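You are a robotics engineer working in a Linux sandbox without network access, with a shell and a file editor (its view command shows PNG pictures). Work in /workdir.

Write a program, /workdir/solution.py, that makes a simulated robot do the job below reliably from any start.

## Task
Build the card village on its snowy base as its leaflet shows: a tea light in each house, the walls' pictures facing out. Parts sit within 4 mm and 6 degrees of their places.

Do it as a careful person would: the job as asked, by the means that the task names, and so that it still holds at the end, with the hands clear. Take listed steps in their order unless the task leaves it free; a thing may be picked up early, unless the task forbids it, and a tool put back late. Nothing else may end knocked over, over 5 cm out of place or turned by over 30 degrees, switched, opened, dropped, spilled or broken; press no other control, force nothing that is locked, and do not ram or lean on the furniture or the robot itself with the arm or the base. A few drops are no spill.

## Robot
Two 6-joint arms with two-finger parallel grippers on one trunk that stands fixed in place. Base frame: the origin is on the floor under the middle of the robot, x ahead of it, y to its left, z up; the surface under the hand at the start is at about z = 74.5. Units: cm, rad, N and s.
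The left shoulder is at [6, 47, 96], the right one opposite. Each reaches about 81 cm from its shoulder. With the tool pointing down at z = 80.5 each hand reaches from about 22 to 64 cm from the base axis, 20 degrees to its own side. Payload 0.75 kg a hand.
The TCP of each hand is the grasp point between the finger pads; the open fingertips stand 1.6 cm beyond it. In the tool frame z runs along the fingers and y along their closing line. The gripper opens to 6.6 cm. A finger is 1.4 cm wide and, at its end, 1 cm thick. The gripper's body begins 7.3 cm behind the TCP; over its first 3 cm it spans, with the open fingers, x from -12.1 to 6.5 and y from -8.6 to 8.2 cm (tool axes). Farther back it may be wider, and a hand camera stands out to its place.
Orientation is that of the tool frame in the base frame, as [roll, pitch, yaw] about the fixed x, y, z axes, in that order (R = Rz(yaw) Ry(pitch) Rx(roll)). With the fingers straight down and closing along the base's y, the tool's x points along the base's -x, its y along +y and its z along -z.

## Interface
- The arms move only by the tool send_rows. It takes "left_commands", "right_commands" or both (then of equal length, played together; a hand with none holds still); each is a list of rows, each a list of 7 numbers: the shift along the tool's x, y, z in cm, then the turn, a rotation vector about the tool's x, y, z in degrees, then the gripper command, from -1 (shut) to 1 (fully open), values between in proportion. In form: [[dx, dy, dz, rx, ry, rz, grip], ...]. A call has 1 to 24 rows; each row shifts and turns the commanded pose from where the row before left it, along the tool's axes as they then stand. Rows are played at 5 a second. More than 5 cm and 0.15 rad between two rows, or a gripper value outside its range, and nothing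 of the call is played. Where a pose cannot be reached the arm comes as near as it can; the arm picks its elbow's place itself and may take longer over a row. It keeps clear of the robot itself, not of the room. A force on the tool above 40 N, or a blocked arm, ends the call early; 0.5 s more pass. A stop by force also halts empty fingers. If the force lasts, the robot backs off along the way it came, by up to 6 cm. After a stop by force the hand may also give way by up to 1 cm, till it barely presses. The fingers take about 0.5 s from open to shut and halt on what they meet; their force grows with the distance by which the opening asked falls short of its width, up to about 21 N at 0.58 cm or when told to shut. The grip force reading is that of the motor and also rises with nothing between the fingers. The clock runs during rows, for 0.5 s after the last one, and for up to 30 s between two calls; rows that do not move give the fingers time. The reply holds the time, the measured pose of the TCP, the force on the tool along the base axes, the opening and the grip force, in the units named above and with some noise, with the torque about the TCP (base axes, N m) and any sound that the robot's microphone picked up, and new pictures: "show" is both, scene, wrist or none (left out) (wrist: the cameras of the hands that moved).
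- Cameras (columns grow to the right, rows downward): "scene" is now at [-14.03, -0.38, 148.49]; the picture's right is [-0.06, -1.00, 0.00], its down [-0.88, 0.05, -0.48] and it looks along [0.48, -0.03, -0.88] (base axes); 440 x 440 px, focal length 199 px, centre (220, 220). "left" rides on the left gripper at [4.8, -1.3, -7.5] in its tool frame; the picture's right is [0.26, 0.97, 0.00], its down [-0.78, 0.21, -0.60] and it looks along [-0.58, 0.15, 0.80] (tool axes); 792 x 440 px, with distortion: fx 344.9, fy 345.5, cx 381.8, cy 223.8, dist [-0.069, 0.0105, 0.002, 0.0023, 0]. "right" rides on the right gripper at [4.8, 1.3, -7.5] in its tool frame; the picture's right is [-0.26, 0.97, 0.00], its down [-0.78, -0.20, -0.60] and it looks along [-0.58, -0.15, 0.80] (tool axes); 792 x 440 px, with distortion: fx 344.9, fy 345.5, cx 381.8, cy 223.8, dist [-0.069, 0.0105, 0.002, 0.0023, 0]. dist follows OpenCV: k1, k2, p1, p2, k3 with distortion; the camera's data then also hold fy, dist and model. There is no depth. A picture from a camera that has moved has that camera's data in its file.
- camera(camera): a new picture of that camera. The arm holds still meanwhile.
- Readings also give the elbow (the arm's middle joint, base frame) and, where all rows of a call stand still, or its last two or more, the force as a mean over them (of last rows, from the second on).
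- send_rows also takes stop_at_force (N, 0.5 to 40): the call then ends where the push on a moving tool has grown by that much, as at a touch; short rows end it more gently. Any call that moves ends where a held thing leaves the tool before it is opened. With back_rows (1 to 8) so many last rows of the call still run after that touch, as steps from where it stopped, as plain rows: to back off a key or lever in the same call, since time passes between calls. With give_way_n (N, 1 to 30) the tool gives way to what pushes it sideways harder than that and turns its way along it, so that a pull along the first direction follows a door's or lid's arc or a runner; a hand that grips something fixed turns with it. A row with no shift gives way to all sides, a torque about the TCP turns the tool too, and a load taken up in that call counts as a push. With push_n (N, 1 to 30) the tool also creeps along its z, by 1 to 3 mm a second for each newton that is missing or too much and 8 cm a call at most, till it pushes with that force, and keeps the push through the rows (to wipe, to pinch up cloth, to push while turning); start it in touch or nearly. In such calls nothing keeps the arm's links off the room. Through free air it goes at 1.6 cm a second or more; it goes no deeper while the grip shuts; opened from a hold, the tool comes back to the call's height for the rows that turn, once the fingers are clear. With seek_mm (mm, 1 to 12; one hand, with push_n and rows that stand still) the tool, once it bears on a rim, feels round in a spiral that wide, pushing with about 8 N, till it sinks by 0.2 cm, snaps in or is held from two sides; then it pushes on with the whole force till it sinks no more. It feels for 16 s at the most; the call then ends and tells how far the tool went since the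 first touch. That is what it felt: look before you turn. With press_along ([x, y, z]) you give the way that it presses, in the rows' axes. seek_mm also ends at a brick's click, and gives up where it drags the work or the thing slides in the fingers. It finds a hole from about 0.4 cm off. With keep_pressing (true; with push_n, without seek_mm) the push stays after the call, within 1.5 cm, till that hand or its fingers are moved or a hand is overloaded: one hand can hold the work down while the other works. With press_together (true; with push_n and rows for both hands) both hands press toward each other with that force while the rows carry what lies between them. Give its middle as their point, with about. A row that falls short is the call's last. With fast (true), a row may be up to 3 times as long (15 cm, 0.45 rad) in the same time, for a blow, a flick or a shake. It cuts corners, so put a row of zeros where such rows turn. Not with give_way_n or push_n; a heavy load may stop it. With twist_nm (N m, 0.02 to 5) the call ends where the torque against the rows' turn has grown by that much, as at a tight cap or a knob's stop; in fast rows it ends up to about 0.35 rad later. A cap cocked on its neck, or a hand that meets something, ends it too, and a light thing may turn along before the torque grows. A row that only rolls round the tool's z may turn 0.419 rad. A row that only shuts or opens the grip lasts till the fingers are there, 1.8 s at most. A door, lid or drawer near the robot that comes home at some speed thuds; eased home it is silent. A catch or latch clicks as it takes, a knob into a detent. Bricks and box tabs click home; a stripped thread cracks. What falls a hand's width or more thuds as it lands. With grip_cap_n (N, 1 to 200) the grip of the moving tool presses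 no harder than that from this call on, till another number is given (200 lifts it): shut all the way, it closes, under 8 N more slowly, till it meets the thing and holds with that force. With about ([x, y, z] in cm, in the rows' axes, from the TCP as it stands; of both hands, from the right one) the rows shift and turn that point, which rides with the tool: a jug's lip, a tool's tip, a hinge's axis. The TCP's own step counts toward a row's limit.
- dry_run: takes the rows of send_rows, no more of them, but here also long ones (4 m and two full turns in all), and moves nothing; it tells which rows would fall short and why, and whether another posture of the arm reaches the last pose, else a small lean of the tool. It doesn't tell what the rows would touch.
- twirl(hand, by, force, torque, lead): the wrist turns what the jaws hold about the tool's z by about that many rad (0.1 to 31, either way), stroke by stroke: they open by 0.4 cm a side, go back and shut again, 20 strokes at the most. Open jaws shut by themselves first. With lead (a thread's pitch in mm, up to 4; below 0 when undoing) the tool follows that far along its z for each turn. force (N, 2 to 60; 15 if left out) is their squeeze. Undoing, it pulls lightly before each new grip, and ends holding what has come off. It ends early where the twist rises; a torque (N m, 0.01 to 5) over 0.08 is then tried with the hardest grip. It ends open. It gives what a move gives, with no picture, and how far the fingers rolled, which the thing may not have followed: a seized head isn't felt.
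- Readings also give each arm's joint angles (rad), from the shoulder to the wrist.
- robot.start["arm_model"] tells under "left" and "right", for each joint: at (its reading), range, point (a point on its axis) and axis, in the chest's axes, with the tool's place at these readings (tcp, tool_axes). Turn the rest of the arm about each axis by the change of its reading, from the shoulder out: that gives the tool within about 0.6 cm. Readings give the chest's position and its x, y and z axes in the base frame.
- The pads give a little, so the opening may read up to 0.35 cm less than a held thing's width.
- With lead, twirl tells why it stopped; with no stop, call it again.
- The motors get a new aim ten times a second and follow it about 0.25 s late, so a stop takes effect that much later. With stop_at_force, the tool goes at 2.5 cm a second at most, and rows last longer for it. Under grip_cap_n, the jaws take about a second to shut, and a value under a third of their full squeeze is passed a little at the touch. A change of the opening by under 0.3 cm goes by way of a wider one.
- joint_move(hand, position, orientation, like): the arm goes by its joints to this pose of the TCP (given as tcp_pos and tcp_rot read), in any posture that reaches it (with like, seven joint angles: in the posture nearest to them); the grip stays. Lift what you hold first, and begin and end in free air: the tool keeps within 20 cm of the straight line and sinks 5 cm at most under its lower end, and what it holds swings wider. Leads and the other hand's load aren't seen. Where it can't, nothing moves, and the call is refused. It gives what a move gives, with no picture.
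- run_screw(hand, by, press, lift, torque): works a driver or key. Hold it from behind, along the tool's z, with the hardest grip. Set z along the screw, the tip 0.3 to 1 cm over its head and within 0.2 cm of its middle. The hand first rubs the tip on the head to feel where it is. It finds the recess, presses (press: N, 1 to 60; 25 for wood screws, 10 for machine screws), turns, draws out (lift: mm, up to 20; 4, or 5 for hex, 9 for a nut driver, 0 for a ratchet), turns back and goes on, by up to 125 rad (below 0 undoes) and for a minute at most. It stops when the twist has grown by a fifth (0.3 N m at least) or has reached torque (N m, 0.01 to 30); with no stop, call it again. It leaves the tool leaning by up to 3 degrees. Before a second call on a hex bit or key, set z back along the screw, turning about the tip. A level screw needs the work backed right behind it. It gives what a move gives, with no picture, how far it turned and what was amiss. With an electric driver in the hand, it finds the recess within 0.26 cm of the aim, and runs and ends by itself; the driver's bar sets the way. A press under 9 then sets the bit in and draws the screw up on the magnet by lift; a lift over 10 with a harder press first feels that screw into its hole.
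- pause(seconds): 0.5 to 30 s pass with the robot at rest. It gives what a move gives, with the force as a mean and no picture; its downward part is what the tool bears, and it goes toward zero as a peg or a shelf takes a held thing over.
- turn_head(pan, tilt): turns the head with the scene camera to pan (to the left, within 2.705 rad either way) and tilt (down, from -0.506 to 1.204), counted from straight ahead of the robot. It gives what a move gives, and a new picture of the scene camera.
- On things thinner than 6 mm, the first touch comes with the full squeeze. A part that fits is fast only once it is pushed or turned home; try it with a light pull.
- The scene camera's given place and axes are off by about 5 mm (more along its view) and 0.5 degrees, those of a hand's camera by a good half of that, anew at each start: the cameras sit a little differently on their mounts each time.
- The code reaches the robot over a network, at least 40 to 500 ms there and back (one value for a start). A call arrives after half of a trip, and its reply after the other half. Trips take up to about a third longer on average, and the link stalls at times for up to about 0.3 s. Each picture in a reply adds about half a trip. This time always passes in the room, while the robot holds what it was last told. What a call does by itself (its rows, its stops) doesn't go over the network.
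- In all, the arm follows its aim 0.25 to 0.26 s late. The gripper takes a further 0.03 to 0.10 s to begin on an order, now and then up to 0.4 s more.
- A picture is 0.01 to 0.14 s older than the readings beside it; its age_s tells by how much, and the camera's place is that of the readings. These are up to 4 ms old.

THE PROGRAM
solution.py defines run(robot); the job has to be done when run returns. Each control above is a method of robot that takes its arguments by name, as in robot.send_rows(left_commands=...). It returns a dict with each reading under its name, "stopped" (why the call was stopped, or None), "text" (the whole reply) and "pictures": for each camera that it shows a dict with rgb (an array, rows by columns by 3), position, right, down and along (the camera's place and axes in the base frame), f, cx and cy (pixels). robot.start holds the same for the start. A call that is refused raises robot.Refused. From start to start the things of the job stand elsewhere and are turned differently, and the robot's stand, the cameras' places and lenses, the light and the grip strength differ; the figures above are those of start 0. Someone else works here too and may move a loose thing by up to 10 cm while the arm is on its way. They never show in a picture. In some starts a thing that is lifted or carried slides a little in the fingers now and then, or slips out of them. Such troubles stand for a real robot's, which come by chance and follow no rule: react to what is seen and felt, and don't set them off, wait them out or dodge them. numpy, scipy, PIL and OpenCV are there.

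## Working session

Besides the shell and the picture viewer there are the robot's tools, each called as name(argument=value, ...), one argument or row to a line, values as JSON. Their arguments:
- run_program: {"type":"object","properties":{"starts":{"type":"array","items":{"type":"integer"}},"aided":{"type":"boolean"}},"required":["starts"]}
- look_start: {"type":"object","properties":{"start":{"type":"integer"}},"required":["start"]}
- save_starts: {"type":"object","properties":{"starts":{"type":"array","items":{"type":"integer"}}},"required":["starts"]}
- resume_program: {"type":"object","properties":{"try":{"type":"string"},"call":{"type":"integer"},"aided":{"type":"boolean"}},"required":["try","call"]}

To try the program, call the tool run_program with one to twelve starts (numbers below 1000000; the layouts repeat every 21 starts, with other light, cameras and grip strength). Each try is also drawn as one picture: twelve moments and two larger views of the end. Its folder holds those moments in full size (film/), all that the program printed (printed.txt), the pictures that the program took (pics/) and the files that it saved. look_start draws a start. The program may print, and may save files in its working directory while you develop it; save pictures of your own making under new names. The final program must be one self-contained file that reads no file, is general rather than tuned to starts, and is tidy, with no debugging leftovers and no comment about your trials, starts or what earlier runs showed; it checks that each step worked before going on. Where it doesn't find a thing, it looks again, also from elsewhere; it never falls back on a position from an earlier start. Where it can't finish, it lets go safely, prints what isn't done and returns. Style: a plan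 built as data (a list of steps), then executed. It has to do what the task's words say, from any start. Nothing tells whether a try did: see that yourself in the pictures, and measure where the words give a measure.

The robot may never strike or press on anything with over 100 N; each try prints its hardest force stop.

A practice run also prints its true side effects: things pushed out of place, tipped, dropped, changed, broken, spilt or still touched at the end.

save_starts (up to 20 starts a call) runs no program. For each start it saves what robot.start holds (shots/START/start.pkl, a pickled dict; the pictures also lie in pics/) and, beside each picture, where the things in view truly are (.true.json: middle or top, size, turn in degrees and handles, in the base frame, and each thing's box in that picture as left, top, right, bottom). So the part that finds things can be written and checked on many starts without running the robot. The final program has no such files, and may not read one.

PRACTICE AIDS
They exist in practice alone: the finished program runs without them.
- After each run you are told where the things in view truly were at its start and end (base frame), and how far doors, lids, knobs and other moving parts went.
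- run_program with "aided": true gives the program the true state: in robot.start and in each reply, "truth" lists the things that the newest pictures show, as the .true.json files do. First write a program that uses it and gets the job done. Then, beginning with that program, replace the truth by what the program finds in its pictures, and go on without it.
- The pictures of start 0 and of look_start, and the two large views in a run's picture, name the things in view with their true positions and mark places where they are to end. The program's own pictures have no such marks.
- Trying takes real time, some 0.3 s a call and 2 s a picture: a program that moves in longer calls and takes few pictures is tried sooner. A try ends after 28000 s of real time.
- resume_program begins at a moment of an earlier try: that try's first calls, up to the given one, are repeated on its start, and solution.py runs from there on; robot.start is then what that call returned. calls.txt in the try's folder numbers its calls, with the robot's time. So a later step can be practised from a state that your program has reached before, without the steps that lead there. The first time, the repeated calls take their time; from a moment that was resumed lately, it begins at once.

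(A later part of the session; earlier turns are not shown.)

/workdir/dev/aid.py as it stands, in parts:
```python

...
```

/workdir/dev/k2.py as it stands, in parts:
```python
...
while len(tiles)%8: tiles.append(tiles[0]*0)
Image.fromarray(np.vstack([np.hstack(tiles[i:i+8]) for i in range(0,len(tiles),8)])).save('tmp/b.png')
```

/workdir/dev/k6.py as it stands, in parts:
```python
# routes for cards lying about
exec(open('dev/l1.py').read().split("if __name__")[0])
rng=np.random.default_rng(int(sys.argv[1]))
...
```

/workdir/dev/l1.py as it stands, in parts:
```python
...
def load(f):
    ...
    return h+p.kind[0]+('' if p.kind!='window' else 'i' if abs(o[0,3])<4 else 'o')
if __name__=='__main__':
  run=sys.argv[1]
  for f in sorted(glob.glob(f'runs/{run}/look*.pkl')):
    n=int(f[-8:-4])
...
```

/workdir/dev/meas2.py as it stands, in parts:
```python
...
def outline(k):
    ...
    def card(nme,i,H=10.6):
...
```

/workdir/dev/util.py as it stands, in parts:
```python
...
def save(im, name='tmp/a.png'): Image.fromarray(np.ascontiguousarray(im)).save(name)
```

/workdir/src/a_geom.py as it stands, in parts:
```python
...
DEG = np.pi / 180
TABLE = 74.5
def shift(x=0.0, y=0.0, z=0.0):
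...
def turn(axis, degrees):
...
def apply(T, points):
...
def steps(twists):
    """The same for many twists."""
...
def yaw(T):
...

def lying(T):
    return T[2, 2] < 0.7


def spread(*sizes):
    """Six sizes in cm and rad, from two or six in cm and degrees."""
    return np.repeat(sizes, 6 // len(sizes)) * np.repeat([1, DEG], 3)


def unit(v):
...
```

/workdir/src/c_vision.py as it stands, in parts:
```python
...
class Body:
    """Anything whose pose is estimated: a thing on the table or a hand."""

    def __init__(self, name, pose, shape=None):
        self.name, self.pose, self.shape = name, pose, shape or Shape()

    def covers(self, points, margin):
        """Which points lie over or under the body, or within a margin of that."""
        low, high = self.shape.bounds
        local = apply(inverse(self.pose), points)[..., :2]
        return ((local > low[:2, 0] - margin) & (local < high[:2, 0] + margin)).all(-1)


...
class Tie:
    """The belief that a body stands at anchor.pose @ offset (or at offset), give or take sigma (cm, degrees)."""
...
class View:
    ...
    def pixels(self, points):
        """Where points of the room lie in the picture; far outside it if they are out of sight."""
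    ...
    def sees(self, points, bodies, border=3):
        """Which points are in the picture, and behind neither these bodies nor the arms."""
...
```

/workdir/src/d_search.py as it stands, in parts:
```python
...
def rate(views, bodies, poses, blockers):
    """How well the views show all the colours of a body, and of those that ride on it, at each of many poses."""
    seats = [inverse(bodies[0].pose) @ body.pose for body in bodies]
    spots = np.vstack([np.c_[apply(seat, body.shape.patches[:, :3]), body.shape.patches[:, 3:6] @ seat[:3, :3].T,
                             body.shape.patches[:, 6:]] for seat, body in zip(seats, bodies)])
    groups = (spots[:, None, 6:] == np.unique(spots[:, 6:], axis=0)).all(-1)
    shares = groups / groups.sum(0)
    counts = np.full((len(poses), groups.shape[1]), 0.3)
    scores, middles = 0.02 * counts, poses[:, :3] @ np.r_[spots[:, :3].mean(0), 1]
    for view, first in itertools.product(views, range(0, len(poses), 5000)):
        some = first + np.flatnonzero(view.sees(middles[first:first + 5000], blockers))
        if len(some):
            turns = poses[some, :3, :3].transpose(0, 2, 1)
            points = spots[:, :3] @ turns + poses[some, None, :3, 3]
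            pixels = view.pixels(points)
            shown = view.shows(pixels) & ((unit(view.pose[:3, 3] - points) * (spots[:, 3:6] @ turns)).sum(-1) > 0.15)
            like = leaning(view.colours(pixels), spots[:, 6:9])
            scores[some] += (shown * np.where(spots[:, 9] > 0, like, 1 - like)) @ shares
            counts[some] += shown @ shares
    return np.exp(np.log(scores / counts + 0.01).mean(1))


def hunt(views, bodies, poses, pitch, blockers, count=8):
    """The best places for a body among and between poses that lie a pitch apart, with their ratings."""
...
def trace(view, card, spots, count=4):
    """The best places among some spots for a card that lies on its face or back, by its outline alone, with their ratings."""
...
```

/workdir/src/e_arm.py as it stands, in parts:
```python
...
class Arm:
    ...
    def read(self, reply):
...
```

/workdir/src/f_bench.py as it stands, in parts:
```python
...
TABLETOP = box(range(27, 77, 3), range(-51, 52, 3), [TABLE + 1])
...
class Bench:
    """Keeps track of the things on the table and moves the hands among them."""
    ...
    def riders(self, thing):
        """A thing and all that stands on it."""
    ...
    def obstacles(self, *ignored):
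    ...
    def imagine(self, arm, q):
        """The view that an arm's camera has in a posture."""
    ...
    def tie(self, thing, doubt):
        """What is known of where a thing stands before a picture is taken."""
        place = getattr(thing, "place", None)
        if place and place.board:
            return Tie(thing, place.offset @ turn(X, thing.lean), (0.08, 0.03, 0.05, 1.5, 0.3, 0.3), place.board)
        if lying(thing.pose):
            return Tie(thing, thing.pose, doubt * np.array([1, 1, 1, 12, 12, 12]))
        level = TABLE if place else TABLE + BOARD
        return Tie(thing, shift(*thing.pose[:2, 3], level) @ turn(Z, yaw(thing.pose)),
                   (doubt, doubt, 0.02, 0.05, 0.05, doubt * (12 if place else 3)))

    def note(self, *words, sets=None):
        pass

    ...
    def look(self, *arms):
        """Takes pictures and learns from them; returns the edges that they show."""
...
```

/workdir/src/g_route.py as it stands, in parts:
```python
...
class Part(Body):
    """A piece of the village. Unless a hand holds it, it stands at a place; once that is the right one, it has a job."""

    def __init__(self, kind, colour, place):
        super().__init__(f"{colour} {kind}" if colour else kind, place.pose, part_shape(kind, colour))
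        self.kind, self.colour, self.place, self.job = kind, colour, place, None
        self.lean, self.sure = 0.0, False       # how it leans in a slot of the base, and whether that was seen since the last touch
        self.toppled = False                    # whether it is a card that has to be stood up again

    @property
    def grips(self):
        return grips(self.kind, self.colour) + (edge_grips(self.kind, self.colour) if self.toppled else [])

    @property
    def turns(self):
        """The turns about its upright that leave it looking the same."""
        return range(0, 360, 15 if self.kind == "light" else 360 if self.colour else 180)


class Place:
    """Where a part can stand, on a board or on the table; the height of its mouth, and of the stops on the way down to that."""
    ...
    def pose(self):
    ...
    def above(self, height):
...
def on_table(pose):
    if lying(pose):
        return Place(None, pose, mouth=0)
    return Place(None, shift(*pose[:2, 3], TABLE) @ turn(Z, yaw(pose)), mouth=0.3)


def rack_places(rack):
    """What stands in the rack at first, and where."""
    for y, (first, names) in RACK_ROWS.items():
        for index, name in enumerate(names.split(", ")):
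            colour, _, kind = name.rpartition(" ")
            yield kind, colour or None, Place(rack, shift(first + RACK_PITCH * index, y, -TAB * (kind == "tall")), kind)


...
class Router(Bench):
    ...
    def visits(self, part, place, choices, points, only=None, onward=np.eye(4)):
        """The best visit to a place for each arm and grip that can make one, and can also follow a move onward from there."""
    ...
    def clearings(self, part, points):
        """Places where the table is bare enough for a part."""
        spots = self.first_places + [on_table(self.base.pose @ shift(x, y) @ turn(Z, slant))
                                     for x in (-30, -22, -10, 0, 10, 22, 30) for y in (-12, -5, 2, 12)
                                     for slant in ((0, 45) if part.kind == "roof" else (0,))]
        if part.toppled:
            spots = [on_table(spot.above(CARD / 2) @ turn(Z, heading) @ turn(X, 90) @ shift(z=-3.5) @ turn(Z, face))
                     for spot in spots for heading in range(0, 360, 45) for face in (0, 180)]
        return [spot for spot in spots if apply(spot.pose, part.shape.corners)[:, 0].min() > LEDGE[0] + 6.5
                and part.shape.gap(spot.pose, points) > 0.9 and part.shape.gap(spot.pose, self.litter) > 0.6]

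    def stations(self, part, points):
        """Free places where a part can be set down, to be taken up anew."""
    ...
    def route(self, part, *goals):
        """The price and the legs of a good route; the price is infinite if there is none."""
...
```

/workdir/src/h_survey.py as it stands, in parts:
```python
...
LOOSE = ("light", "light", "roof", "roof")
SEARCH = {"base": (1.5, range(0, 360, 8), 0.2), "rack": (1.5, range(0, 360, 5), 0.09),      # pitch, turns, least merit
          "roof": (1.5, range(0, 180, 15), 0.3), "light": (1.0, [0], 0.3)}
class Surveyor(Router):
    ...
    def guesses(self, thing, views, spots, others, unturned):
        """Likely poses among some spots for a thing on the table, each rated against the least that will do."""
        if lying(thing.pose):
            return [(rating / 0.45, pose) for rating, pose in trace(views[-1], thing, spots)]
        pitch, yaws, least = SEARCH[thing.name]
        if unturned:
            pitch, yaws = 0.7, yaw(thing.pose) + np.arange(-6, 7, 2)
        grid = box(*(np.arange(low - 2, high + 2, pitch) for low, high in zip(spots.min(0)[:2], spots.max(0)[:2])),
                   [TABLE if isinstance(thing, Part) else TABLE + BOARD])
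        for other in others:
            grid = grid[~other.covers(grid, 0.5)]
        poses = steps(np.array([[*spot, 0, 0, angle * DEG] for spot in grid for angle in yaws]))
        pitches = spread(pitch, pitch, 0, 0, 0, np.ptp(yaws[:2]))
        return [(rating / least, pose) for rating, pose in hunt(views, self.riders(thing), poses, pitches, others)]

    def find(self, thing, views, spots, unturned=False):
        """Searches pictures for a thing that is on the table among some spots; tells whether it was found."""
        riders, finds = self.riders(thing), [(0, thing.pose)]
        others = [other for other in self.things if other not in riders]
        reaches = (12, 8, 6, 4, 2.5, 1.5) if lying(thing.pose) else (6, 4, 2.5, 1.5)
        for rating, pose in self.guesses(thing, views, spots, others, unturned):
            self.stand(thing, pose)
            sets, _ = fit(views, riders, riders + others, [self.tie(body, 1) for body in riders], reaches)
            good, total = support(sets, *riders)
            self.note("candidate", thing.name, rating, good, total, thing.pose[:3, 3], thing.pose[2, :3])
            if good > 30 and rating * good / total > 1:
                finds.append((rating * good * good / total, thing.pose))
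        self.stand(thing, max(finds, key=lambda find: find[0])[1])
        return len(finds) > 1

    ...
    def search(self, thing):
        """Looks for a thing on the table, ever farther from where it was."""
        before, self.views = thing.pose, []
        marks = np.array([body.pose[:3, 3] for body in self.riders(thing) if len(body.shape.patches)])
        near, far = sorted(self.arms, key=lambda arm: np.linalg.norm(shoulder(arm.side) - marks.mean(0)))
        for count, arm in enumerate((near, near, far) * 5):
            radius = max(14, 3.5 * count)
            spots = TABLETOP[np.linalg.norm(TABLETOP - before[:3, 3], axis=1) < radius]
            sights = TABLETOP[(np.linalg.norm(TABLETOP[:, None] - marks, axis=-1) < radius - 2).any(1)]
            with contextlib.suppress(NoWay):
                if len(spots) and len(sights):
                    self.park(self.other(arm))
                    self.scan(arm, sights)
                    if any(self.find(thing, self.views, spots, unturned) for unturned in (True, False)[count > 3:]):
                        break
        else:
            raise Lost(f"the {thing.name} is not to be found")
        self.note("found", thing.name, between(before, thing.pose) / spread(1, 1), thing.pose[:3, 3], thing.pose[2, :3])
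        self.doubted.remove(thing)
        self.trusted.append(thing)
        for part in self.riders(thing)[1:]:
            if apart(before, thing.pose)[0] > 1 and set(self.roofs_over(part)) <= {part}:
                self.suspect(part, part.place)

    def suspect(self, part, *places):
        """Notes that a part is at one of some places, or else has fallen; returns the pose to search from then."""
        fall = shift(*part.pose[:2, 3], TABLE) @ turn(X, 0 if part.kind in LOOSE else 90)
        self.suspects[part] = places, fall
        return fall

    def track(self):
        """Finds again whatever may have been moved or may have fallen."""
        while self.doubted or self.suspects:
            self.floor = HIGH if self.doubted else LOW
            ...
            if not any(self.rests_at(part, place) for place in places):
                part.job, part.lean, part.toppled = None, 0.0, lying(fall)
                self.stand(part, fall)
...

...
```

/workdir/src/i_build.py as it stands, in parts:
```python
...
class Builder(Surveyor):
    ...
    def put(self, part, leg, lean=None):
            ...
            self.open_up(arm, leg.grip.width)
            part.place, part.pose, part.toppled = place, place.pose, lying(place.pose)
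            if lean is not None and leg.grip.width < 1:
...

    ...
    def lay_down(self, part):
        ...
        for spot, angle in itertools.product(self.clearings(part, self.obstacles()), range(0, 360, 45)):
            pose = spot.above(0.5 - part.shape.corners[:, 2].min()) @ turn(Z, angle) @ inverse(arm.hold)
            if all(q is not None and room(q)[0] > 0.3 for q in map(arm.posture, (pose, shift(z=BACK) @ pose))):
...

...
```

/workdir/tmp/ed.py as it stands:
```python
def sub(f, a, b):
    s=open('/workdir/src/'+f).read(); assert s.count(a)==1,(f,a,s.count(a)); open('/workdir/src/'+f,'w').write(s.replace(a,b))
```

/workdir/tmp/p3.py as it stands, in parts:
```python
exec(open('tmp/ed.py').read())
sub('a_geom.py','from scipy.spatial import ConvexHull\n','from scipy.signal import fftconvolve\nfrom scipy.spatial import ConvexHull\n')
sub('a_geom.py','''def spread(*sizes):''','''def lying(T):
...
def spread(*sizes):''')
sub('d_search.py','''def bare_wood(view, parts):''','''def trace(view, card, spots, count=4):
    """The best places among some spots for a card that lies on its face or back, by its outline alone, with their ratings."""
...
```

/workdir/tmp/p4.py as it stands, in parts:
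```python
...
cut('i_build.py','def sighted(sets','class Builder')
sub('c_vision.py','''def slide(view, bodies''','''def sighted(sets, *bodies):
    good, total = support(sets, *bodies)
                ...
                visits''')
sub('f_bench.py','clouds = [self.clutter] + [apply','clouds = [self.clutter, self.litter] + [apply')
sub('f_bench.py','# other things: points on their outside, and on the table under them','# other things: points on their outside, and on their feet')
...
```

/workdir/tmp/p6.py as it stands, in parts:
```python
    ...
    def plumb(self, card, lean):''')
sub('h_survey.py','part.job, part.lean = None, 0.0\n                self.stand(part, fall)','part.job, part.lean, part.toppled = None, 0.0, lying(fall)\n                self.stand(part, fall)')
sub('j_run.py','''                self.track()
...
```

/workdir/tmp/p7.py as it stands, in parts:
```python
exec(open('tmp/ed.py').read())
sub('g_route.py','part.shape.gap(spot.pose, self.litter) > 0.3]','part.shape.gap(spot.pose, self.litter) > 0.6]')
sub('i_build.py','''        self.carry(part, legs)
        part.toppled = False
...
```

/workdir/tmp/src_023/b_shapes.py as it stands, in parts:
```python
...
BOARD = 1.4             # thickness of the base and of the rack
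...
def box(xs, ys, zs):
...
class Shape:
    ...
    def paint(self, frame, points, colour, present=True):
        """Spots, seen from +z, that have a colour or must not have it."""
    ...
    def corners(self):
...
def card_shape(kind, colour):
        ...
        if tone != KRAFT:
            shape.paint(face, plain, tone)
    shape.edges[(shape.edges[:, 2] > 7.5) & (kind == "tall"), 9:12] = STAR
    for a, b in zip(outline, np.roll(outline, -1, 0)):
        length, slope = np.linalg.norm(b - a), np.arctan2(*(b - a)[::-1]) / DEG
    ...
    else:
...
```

```bash
cd /workdir; for s in 110 111 113 116 120 123; do echo == $s; awk '/DROP/{f=1} f' runs/024_start$s/notes.txt | grep -v ' leans' | awk '$2!="candidate" || $(NF-7)>0.45*$(NF-6)&&$(NF-7)>25' | cut -c1-130 | head -22; done; grep -v 'leans\|candid' runs/024_start116/notes.txt | sed -n '12,30p'; for s in 110 111 113 116 120 123; do n=$(grep DROP runs/024_start$s/notes.txt | head -1 | cut -d' ' -f1); ls runs/024_start$s/pics/*.png | grep -v scene | tail -n 30 | head -0; done; ls runs/024_start110/pics | tail -5
```

```text
== 110
111 DROP blue gable [53.03 -37.36 78.43]
116 TROUBLE the blue gable has fallen
  @work  @track
121 candidate blue gable 1.76 103 105 [53.88 -37.02 74.98] [0.10 0.99 0.10]
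121 candidate blue gable 1.75 103 105 [53.88 -37.02 74.97] [0.10 0.99 0.10]
121 candidate blue gable 1.21 103 105 [53.88 -37.02 74.98] [0.10 0.99 0.10]
121 candidate blue gable 1.21 47 99 [48.92 -40.09 75.07] [0.01 1.00 0.09]
121 found blue gable [0.83 0.48 -0.25 3.26 126.74 9.24] [53.88 -37.02 74.98] [0.10 0.99 0.10]
== 111
121 DROP red window [36.47 24.44 76.81]
126 TROUBLE the red window has fallen
  @work  @track
142 candidate red window 1.22 140 245 [38.82 15.05 75.77] [-0.00 1.00 0.00]
142 candidate red window 1.19 131 248 [36.19 13.25 75.76] [-0.00 1.00 0.00]
142 candidate red window 1.17 131 248 [36.20 13.25 75.76] [-0.00 1.00 0.00]
142 candidate red window 1.15 139 245 [38.82 15.05 75.77] [-0.00 1.00 -0.00]
142 candidate red window 1.22 140 245 [38.82 15.05 75.77] [-0.00 1.00 0.00]
142 candidate red window 1.19 131 248 [36.19 13.25 75.76] [-0.00 1.00 0.00]
142 candidate red window 1.17 131 248 [36.20 13.25 75.76] [-0.00 1.00 0.00]
142 candidate red window 1.15 139 245 [38.82 15.05 75.77] [-0.00 1.00 -0.00]
149 candidate red window 1.48 200 366 [38.82 15.04 75.77] [0.00 1.00 0.00]
149 candidate red window 1.46 200 368 [38.82 15.04 75.77] [0.00 1.00 0.00]
149 candidate red window 1.40 200 365 [38.83 15.04 75.76] [0.00 1.00 0.00]
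149 candidate red window 1.48 200 366 [38.82 15.04 75.77] [0.00 1.00 0.00]
149 candidate red window 1.46 200 368 [38.82 15.04 75.77] [0.00 1.00 0.00]
149 candidate red window 1.40 200 365 [38.83 15.04 75.76] [0.00 1.00 0.00]
154 candidate red window 1.27 251 451 [38.88 15.05 75.74] [-0.02 1.00 -0.01]
154 candidate red window 1.24 236 442 [36.28 13.24 75.67] [-0.02 1.00 0.02]
161 candidate red window 1.33 278 523 [36.26 13.24 75.70] [-0.01 1.00 0.01]
161 candidate red window 1.31 303 529 [38.87 15.05 75.75] [-0.01 1.00 -0.01]
161 candidate red window 1.30 216 475 [44.51 13.97 75.71] [-0.01 1.00 0.02]
== 113
112 DROP tall [38.99 26.98 78.28]
117 TROUBLE the tall has fallen
  @work  @track
210 TROUBLE the tall is not to be found
  @work  @track  @search
== 116
188 DROP tall [54.51 -25.83 79.08]
193 TROUBLE the tall has fallen
  @work  @track
283 TROUBLE the tall is not to be found
  @work  @track  @search
== 120
112 DROP blue gable [32.53 -22.37 79.41]
117 TROUBLE the blue gable has fallen
  @work  @track
121 candidate blue gable 1.73 117 120 [32.11 -23.03 74.52] [-0.01 -1.00 0.01]
121 candidate blue gable 1.72 117 120 [32.10 -23.02 74.55] [-0.01 -1.00 0.01]
121 candidate blue gable 1.44 117 121 [32.12 -23.04 74.48] [-0.01 -1.00 0.02]
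121 candidate blue gable 1.34 117 120 [32.10 -23.02 74.56] [-0.01 -1.00 0.00]
121 found blue gable [-0.83 0.02 0.36 -169.86 0.95 -57.05] [32.11 -23.03 74.52] [-0.01 -1.00 0.01]
== 123
114 DROP tall [33.37 38.50 78.09]
119 TROUBLE the tall has fallen
  @work  @track
127 candidate tall 1.07 178 220 [33.13 38.36 74.45] [0.00 1.00 0.02]
127 candidate tall 1.07 178 220 [33.13 38.36 74.45] [-0.00 -1.00 0.02]
127 candidate tall 1.02 179 220 [33.13 38.37 74.46] [0.01 1.00 0.02]
127 candidate tall 1.02 179 220 [33.13 38.37 74.46] [-0.01 -1.00 0.02]
127 candidate tall 1.07 178 220 [33.13 38.36 74.45] [0.00 1.00 0.02]
127 candidate tall 1.07 178 220 [33.13 38.36 74.45] [-0.00 -1.00 0.02]
127 candidate tall 1.02 179 220 [33.13 38.37 74.46] [0.01 1.00 0.02]
127 candidate tall 1.02 179 220 [33.13 38.37 74.46] [-0.01 -1.00 0.02]
136 candidate tall 1.13 301 382 [33.13 38.35 74.47] [-0.03 1.00 0.02]
136 candidate tall 1.13 301 382 [33.13 38.35 74.47] [0.03 -1.00 0.02]
136 candidate tall 1.11 303 382 [33.14 38.35 74.47] [-0.02 1.00 0.02]
136 candidate tall 1.11 303 382 [33.14 38.35 74.47] [0.02 -1.00 0.02]
136 candidate tall 1.13 301 382 [33.13 38.35 74.47] [-0.03 1.00 0.02]
136 candidate tall 1.13 301 382 [33.13 38.35 74.47] [0.03 -1.00 0.02]
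136 candidate tall 1.11 303 382 [33.14 38.35 74.47] [-0.02 1.00 0.02]
136 candidate tall 1.11 303 382 [33.14 38.35 74.47] [0.02 -1.00 0.02]
144 candidate tall 0.99 396 500 [33.12 38.36 74.43] [-0.02 1.00 0.03]
144 candidate tall 0.99 396 500 [33.12 38.36 74.43] [0.02 -1.00 0.03]
144 candidate tall 0.94 394 500 [33.12 38.36 74.42] [-0.02 1.00 0.03]
38 misfit 0.11
60 calibrate right 582 704 [1.56 8.29]
60 misfit 0.00
65 calibrate right 618 767 [1.73 0.79]
65 misfit 0.03
70 calibrate right 522 637 [1.00 0.65]
70 misfit 0.33
74 calibrate right 551 630 [1.00 0.21]
74 misfit 0.47
80 calibrate right 555 692 [0.67 0.29]
80 misfit 0.50
80 TROUBLE the right camera does not find the base where it was
  @work  @survey  @calibrate
89 calibrate left 612 634 [1.06 1.65]
89 misfit 0.00
94 calibrate left 671 739 [0.43 0.50]
94 misfit 0.00
99 calibrate left 594 667 [0.17 0.19]
99 misfit 0.05
123_right.png
131_right.json
131_right.png
155_right.json
155_right.png
```

```bash
cd /workdir; cat > dev/k7.py <<'EOF'
# crops round a point from looks after a call: RUN:n0:x:y ...
exec(open('dev/l1.py').read().split("if __name__")[0])
rows=[]
for a in sys.argv[1:]:
    run,n0,x,y=a.split(':'); c=np.array([float(x),float(y),75.5]); tiles=[]
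    for f in sorted(glob.glob(f'runs/{run}/look*.pkl')):
        n=int(f[-8:-4])
        if n<int(n0) or len(tiles)==5: continue
        b=load(f); v=b.imagine(b.shot[0],b.shot[0].q)
        if not v.sees(c[None],[],20)[0]: continue
        p=v.pixels(c[None])[0]; r=345*10/np.linalg.norm(v.pose[:3,3]-c)
        im=cv2.resize(cv2.getRectSubPix(v.rgb,(int(2*r),int(2*r)),tuple(map(float,p))),(240,240)); cv2.putText(im,f'{run[9:]} {n}',(2,14),0,0.5,(255,255,0),1); tiles.append(im)
    rows.append(np.hstack(tiles+[np.zeros((240,240,3),np.uint8)]*(5-len(tiles))))
Image.fromarray(np.vstack(rows)).save('tmp/b.png')
EOF
python dev/k7.py 024_start110:115:55:-36 024_start111:125:37:24 024_start113:116:40:28 024_start116:190:55:-26 024_start120:115:33:-19 024_start123:118:29:39
```

```text
(no output)
```

View /workdir/tmp/b.png

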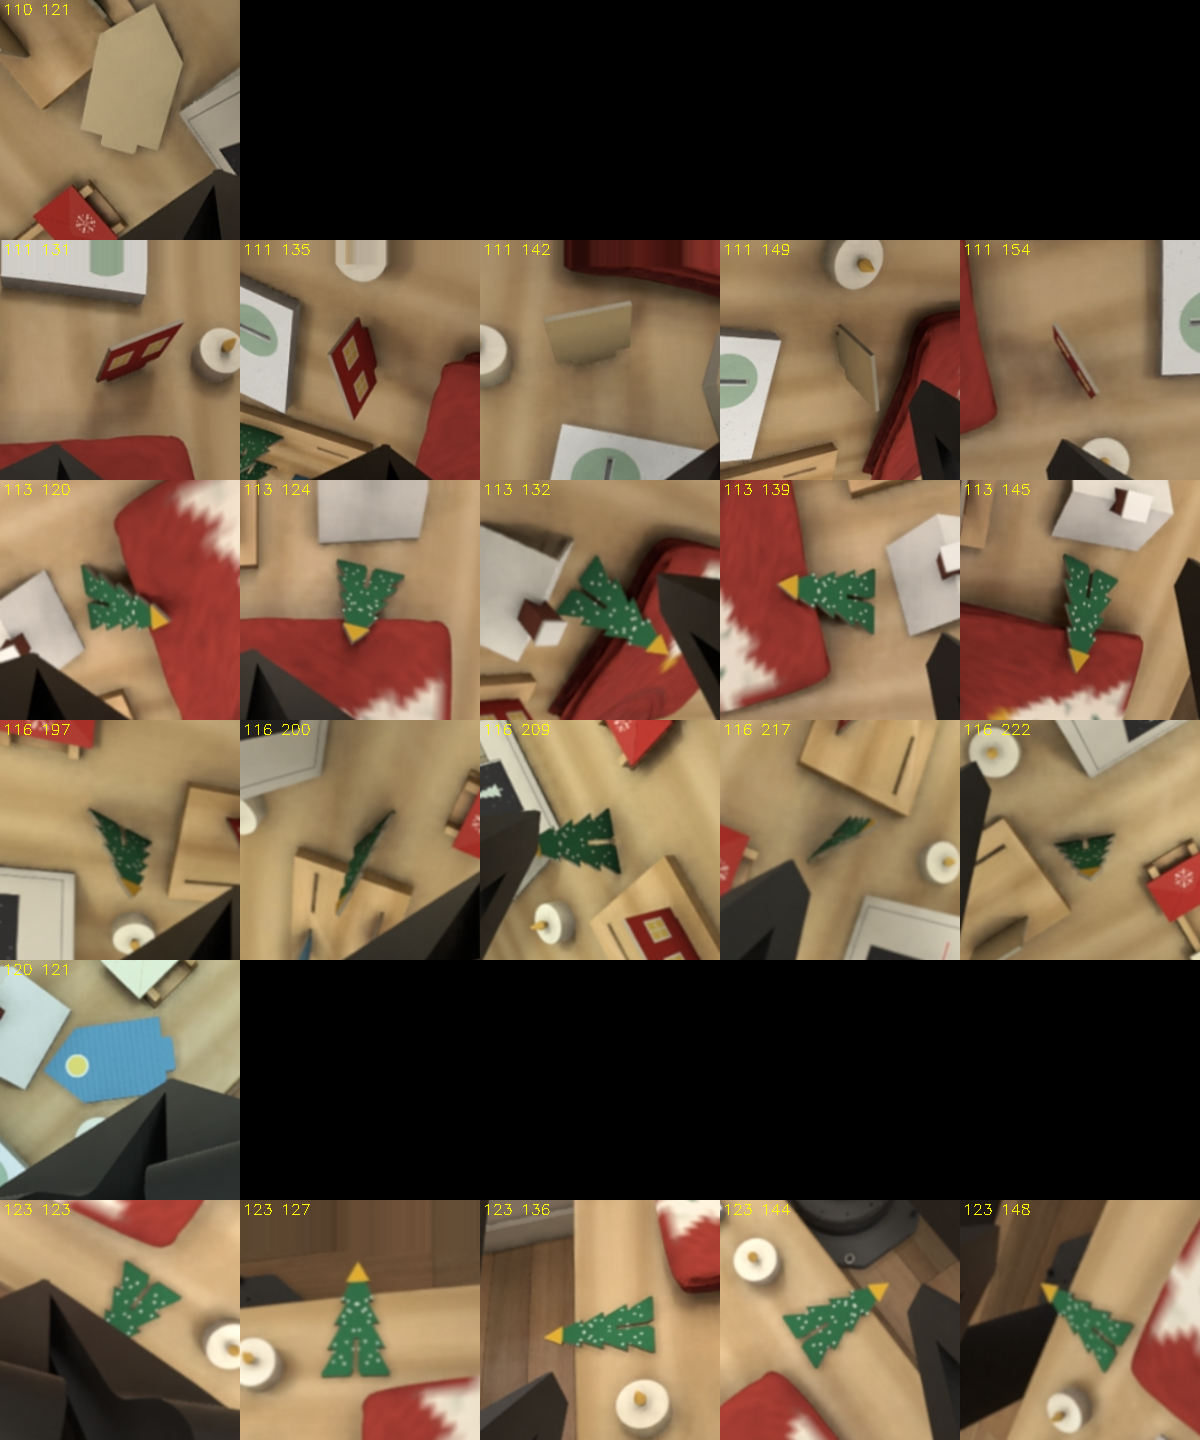

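```bash
cd /workdir; cat > tmp/p8.py <<'EOF'
exec(open('tmp/ed.py').read())
def cut(f,a,b,new=''):
    s=open('/workdir/src/'+f).read(); i=s.index(a); j=s.index(b,i); old=s[i:j]; open('/workdir/src/'+f,'w').write(s[:i]+new+s[j:]); return old
cut('a_geom.py','def lying(T):','def spread(')
sub('b_shapes.py','''            shape.paint(face, plain, tone)
''','''            shape.paint(face, plain, tone)
            shape.paint(face, outline + 0.7 * unit(outline - outline.mean(0)), tone, False)
''')
sub('c_vision.py','''    """Anything whose pose is estimated: a thing on the table or a hand."""

''','''    """Anything whose pose is estimated: a thing on the table or a hand."""

    place = None        # where a part stands
    toppled = False     # whether it is a card that is in no slot

''')
sub('c_vision.py','''    def covers(self, points, margin):''','''    @property
    def foot(self):
        """How high its frame is over what it stands on."""
        return -self.shape.corners[:, 2].min()

    def covers(self, points, margin):''')
cut('f_bench.py','        place = getattr(thing, "place", None)','    def note(self','''        place = thing.place
        if place and place.board:
            return Tie(thing, place.offset @ turn(X, thing.lean), (0.08, 0.03, 0.05, 1.5, 0.3, 0.3), place.board)
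        if thing.toppled:
            return Tie(thing, thing.pose, (doubt, 12 * doubt))
        return Tie(thing, shift(*thing.pose[:2, 3], TABLE + thing.foot) @ turn(Z, yaw(thing.pose)),
                   (doubt, doubt, 0.02, 0.05, 0.05, doubt * (12 if place else 3)))

''')
sub('g_route.py','''        self.toppled = False                    # whether it is a card that has to be stood up again
''','')
cut('g_route.py','    if lying(pose):','def rack_places','''    return Place(None, pose, mouth=0.3 if pose[2, 2] > 0.9 else 0)


''')
sub('g_route.py','on_table(self.base.pose @ shift(x, y) @ turn(Z, slant))','on_table(self.base.pose @ shift(x, y, -BOARD) @ turn(Z, slant))')
sub('i_build.py','part.place, part.pose, part.toppled = place, place.pose, lying(place.pose)','part.place, part.pose, part.toppled = place, place.pose, part.toppled and not place.board')
sub('i_build.py','spot.above(0.5 - part.shape.corners[:, 2].min()) @ turn(Z, angle)','spot.above(0.5 + part.foot) @ turn(Z, angle)')
sub('h_survey.py','None, 0.0, lying(fall)','None, 0.0, part.kind not in LOOSE')
sub('h_survey.py','''shift(*part.pose[:2, 3], TABLE) @ turn(X, 0 if part.kind in LOOSE else 90)''','''shift(*part.pose[:2, 3], TABLE + part.foot)''')
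sub('h_survey.py','if lying(thing.pose) else (6, 4','if thing.toppled else (6, 4')
cut('h_survey.py','        if lying(thing.pose):','    def find(self','''        pitch, yaws, least = SEARCH.get(thing.name, (1.2, range(0, 360, 20), 0.4))
        if unturned:
            pitch, yaws = 0.7, yaw(thing.pose) + np.arange(-6, 7, 2)
        grid = box(*(np.arange(low - 2, high + 2, pitch) for low, high in zip(spots.min(0)[:2], spots.max(0)[:2])), [TABLE])
        for other in others:
            grid = grid[~other.covers(grid, 0.5)]
        poses = steps(np.array([[*spot, 0, 0, angle * DEG] for spot in grid for angle in yaws]))
        tilts = (-88, -55, -25, 0, 25, 55) if thing.toppled else (0,)
        poses = np.vstack([poses @ turn(X, tilt) @ shift(z=thing.foot) for tilt in tilts])
        pitches = spread(pitch, pitch, *[pitch * thing.toppled] * 1, 20 * thing.toppled, 10 * thing.toppled, np.ptp(yaws[:2]))
        found = [(rating / least, pose) for rating, pose in hunt(views, self.riders(thing), poses, pitches, others)]
        return found + [(rating / 0.45, pose) for rating, pose in (trace(views[-1], thing, spots) if thing.toppled else ())]

''')
sub('h_survey.py','''        pitches = spread(pitch, pitch, *[pitch * thing.toppled] * 1, 20 * thing.toppled, 10 * thing.toppled, np.ptp(yaws[:2]))
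''','''        pitches = spread(pitch, 15) if thing.toppled else spread(pitch, pitch, 0, 0, 0, np.ptp(yaws[:2]))
''')
sub('h_survey.py','for unturned in (True, False)[count > 3:]','for unturned in (True, False)[count > 3 or thing.toppled:]')
sub('d_search.py','''    groups = (spots''','''    spots = spots[(spots[:, 9] > 0) | (len(bodies) == 1)]
    groups = (spots''')
EOF
python tmp/p8.py; cat > dev/k8.py <<'EOF'
# search for a fallen card in kept looks: RUN n0 count
exec(open('dev/l1.py').read().split("if __name__")[0])
def note(s,*w,**k):
    if w[0]=='candidate' and w[3]>0.4*w[4] and w[3]>25: print('     ',*map(fmt,w[2:]))
Bench.note=note
for a in sys.argv[1:]:
    run,n0,cnt=a.split(':'); views=[]; before=None
    for f in [f for f in sorted(glob.glob(f'runs/{run}/look*.pkl')) if int(f[-8:-4])>=int(n0)][:int(cnt)]:
        b=load(f); b.__class__=Foreman; card=[p for p in b.parts if p.toppled][0]; b.look(*b.shot); views+=b.latest
        before=card.pose if before is None else before
        spots=TABLETOP[np.linalg.norm(TABLETOP-before[:3,3],axis=1)<14]; t=time.time()
        ok=b.find(card,views,spots); print(run,f[-8:-4],card.name,ok,round(time.time()-t),flush=True)
        if ok:
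            b.doubted=[]; pts=b.obstacles(card); print('   pose',apply(card.pose,card.shape.corners.mean(0)),card.pose[2,:3],'picks',len(b.visits(card,card.place,card.grips,pts)))
            pr,legs=b.route(card,*b.stations(card,pts)); print('   route',pr,len(legs)); break
EOF
(OMP_NUM_THREADS=1 python dev/k8.py 024_start110:115:4 024_start111:125:4 024_start113:116:5 > tmp/k8a.txt 2>&1 &);  OMP_NUM_THREADS=1 python dev/k8.py 024_start116:190:4 024_start120:115:4 024_start123:118:4; sleep 15; cat tmp/k8a.txt
```

```text
      1.46 77 162 [55.22 -25.64 74.72] [0.06 -0.07 1.00]
024_start116 0197 tall False 3
      1.41 117 221 [55.14 -25.55 73.49] [-0.01 0.01 1.00]
      1.54 160 318 [54.61 -25.73 74.43] [0.00 0.00 1.00]
024_start116 0200 tall False 5
      1.79 261 463 [54.64 -25.71 74.41] [-0.00 -0.01 1.00]
      1.79 258 463 [54.64 -25.71 74.41] [0.00 0.01 1.00]
024_start116 0209 tall True 8
   pose [ 54.62 -25.7   77.84] [-0.   -0.01  1.  ] picks 66
   route 1.046262272631803 1
      1.95 117 121 [32.13 -23.04 74.43] [-0.01 -1.00 0.02]
      1.73 118 120 [32.11 -23.02 74.54] [-0.01 -1.00 0.01]
      1.72 118 120 [32.11 -23.02 74.50] [-0.01 -1.00 0.01]
      1.45 118 121 [32.12 -23.04 74.46] [-0.01 -1.00 0.01]
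      1.34 118 120 [32.10 -23.01 74.56] [-0.01 -1.00 0.00]
024_start120 0121 blue gable True 2
   pose [ 33.64 -21.03  74.48] [-0.01 -1.    0.02] picks 0
   route inf 0
      1.41 78 160 [32.97 38.34 74.41] [-0.21 -0.48 0.85]
      1.48 76 160 [33.16 38.62 75.80] [0.21 0.43 0.88]
024_start123 0123 tall False 3
      1.74 176 220 [33.12 38.36 74.38] [-0.01 -1.00 0.03]
      1.73 182 220 [33.12 38.35 74.41] [-0.02 1.00 0.03]
      1.71 119 286 [31.38 38.41 73.73] [-0.04 -0.33 0.94]
      1.07 178 220 [33.13 38.36 74.45] [0.01 1.00 0.02]
      1.07 178 220 [33.13 38.36 74.45] [-0.01 -1.00 0.02]
      1.02 179 220 [33.13 38.36 74.46] [0.01 1.00 0.02]
      1.02 179 220 [33.13 38.36 74.46] [-0.01 -1.00 0.02]
024_start123 0127 tall True 5
   pose [29.7  38.51 74.53] [-0.02  1.    0.03] picks 0
   route inf 0
      1.24 38 76 [43.51 -23.98 76.03] [0.36 -0.91 0.21]
      1.76 103 105 [53.88 -37.02 74.98] [0.10 0.99 0.10]
      1.75 103 105 [53.88 -37.02 74.97] [0.10 0.99 0.10]
      1.21 103 105 [53.88 -37.02 74.98] [0.10 0.99 0.10]
      1.21 47 99 [48.92 -40.09 75.07] [0.01 1.00 0.09]
024_start110 0121 blue gable True 2
   pose [ 55.89 -35.52  75.22] [0.1  0.99 0.1 ] picks 0
   route inf 0
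024_start111 0131 red window False 2
      2.14 303 334 [36.55 24.43 75.16] [-0.00 0.01 1.00]
024_start111 0135 red window True 3
   pose [36.54 24.43 76.21] [-0.    0.01  1.  ] picks 338
   route 1.0 1
      1.48 119 162 [39.49 25.23 74.11] [0.02 0.70 0.71]
      1.48 122 162 [39.66 25.09 73.59] [-0.02 -0.72 0.70]
024_start113 0120 tall True 3
   pose [40.28 27.47 75.98] [-0.02 -0.72  0.7 ] picks 56
   route inf 0
```

```bash
cd /workdir; ls; ls dev tmp src; wc -l src/*.py; cat dev/mk.sh
```

```text
__pycache__
dev
pics
runs
shots
solution.py
src
start0
tmp
dev:
aid.py
common.py
dry.py
dry2.py
e1.py
e10.py
e11.py
e12.py
e13.py
e14.py
e15.py
e16.py
e17.py
e18.py
e2.py
e3.py
e4.py
e5.py
e6.py
e7.py
e8.py
e9.py
end.py
ev.py
fake.py
fr.py
fr2.py
g1.py
g2.py
g3.py
g4.py
harness.py
id1.py
id2.py
id3.py
id4.py
id5.py
k1.py
k2.py
k3.py
k4.py
k5.py
k6.py
k7.py
k8.py
kin.py
l1.py
l2.py
l3.py
layouts.py
lg.py
lib0.py
lib1.py
m10.py
m11.py
m12.py
m13.py
m14.py
m15.py
m4.py
m5.py
m6.py
m7.py
m8.py
m9.py
meas.py
meas2.py
meas3.py
mk.sh
plan0.py
plan1.py
plan2.py
plan3.py
plan4.py
plan5.py
plan6.py
plot.py
r1.py
s1.py
s2.py
s3.py
s4.py
s5.py
s6.py
s7.py
sh.py
sum.py
t1.py
t2.py
t3.py
t4.py
t5.py
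util.py

src:
a_geom.py
b_shapes.py
c_vision.py
d_search.py
e_arm.py
f_bench.py
g_route.py
h_survey.py
i_build.py
j_run.py

tmp:
a.png
b.png
c.png
cal.pkl
d
d020_start10
d020_start16
d021_start13
d021_start22
d021_start24
d021_start4
d1.txt
d10
d11
d13.txt
d14
d15
d22.txt
d24.txt
d4.txt
d5
d6
d7
d8
d9
ed.py
end22.txt
id0.pkl
id1.pkl
id9.pkl
k4a.txt
k4b.txt
k6a.txt
k6b.txt
k8a.txt
l1.txt
log.pkl
moves.pkl
notes.txt
o0003_0.jpg
o0003_1.jpg
o0004_0.jpg
o0008_0.jpg
o0009_0.jpg
o0011_0.jpg
o0014_0.jpg
o0015_0.jpg
o0018_0.jpg
o0020_0.jpg
o0020_1.jpg
o0021_0.jpg
o0021_1.jpg
o0023_0.jpg
o0023_1.jpg
o0024_0.jpg
o0024_1.jpg
o0025_0.jpg
o0025_1.jpg
o0029_0.jpg
o0029_1.jpg
o0032_0.jpg
o0037_0.jpg
o0041_0.jpg
o0045_0.jpg
o0048_0.jpg
p1.py
p1.txt
p2.py
p2.txt
p3.py
p4.py
p5.py
p6.py
p7.py
p8.py
poses005.pkl
rack005.pkl
scenes.png
src_019
src_020
src_021
src_022
src_023
state0005.pkl
state0021.pkl
state0040.pkl
state0051.pkl
   156 src/a_geom.py
   261 src/b_shapes.py
   252 src/c_vision.py
   109 src/d_search.py
   187 src/e_arm.py
   323 src/f_bench.py
   296 src/g_route.py
   207 src/h_survey.py
   312 src/i_build.py
   123 src/j_run.py
  2226 total
#!/bin/bash
cd /workdir; cat src/*.py dev/harness.py dev/aid.py dev/$1.py > solution.py; python -m py_compile solution.py && echo ok
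```

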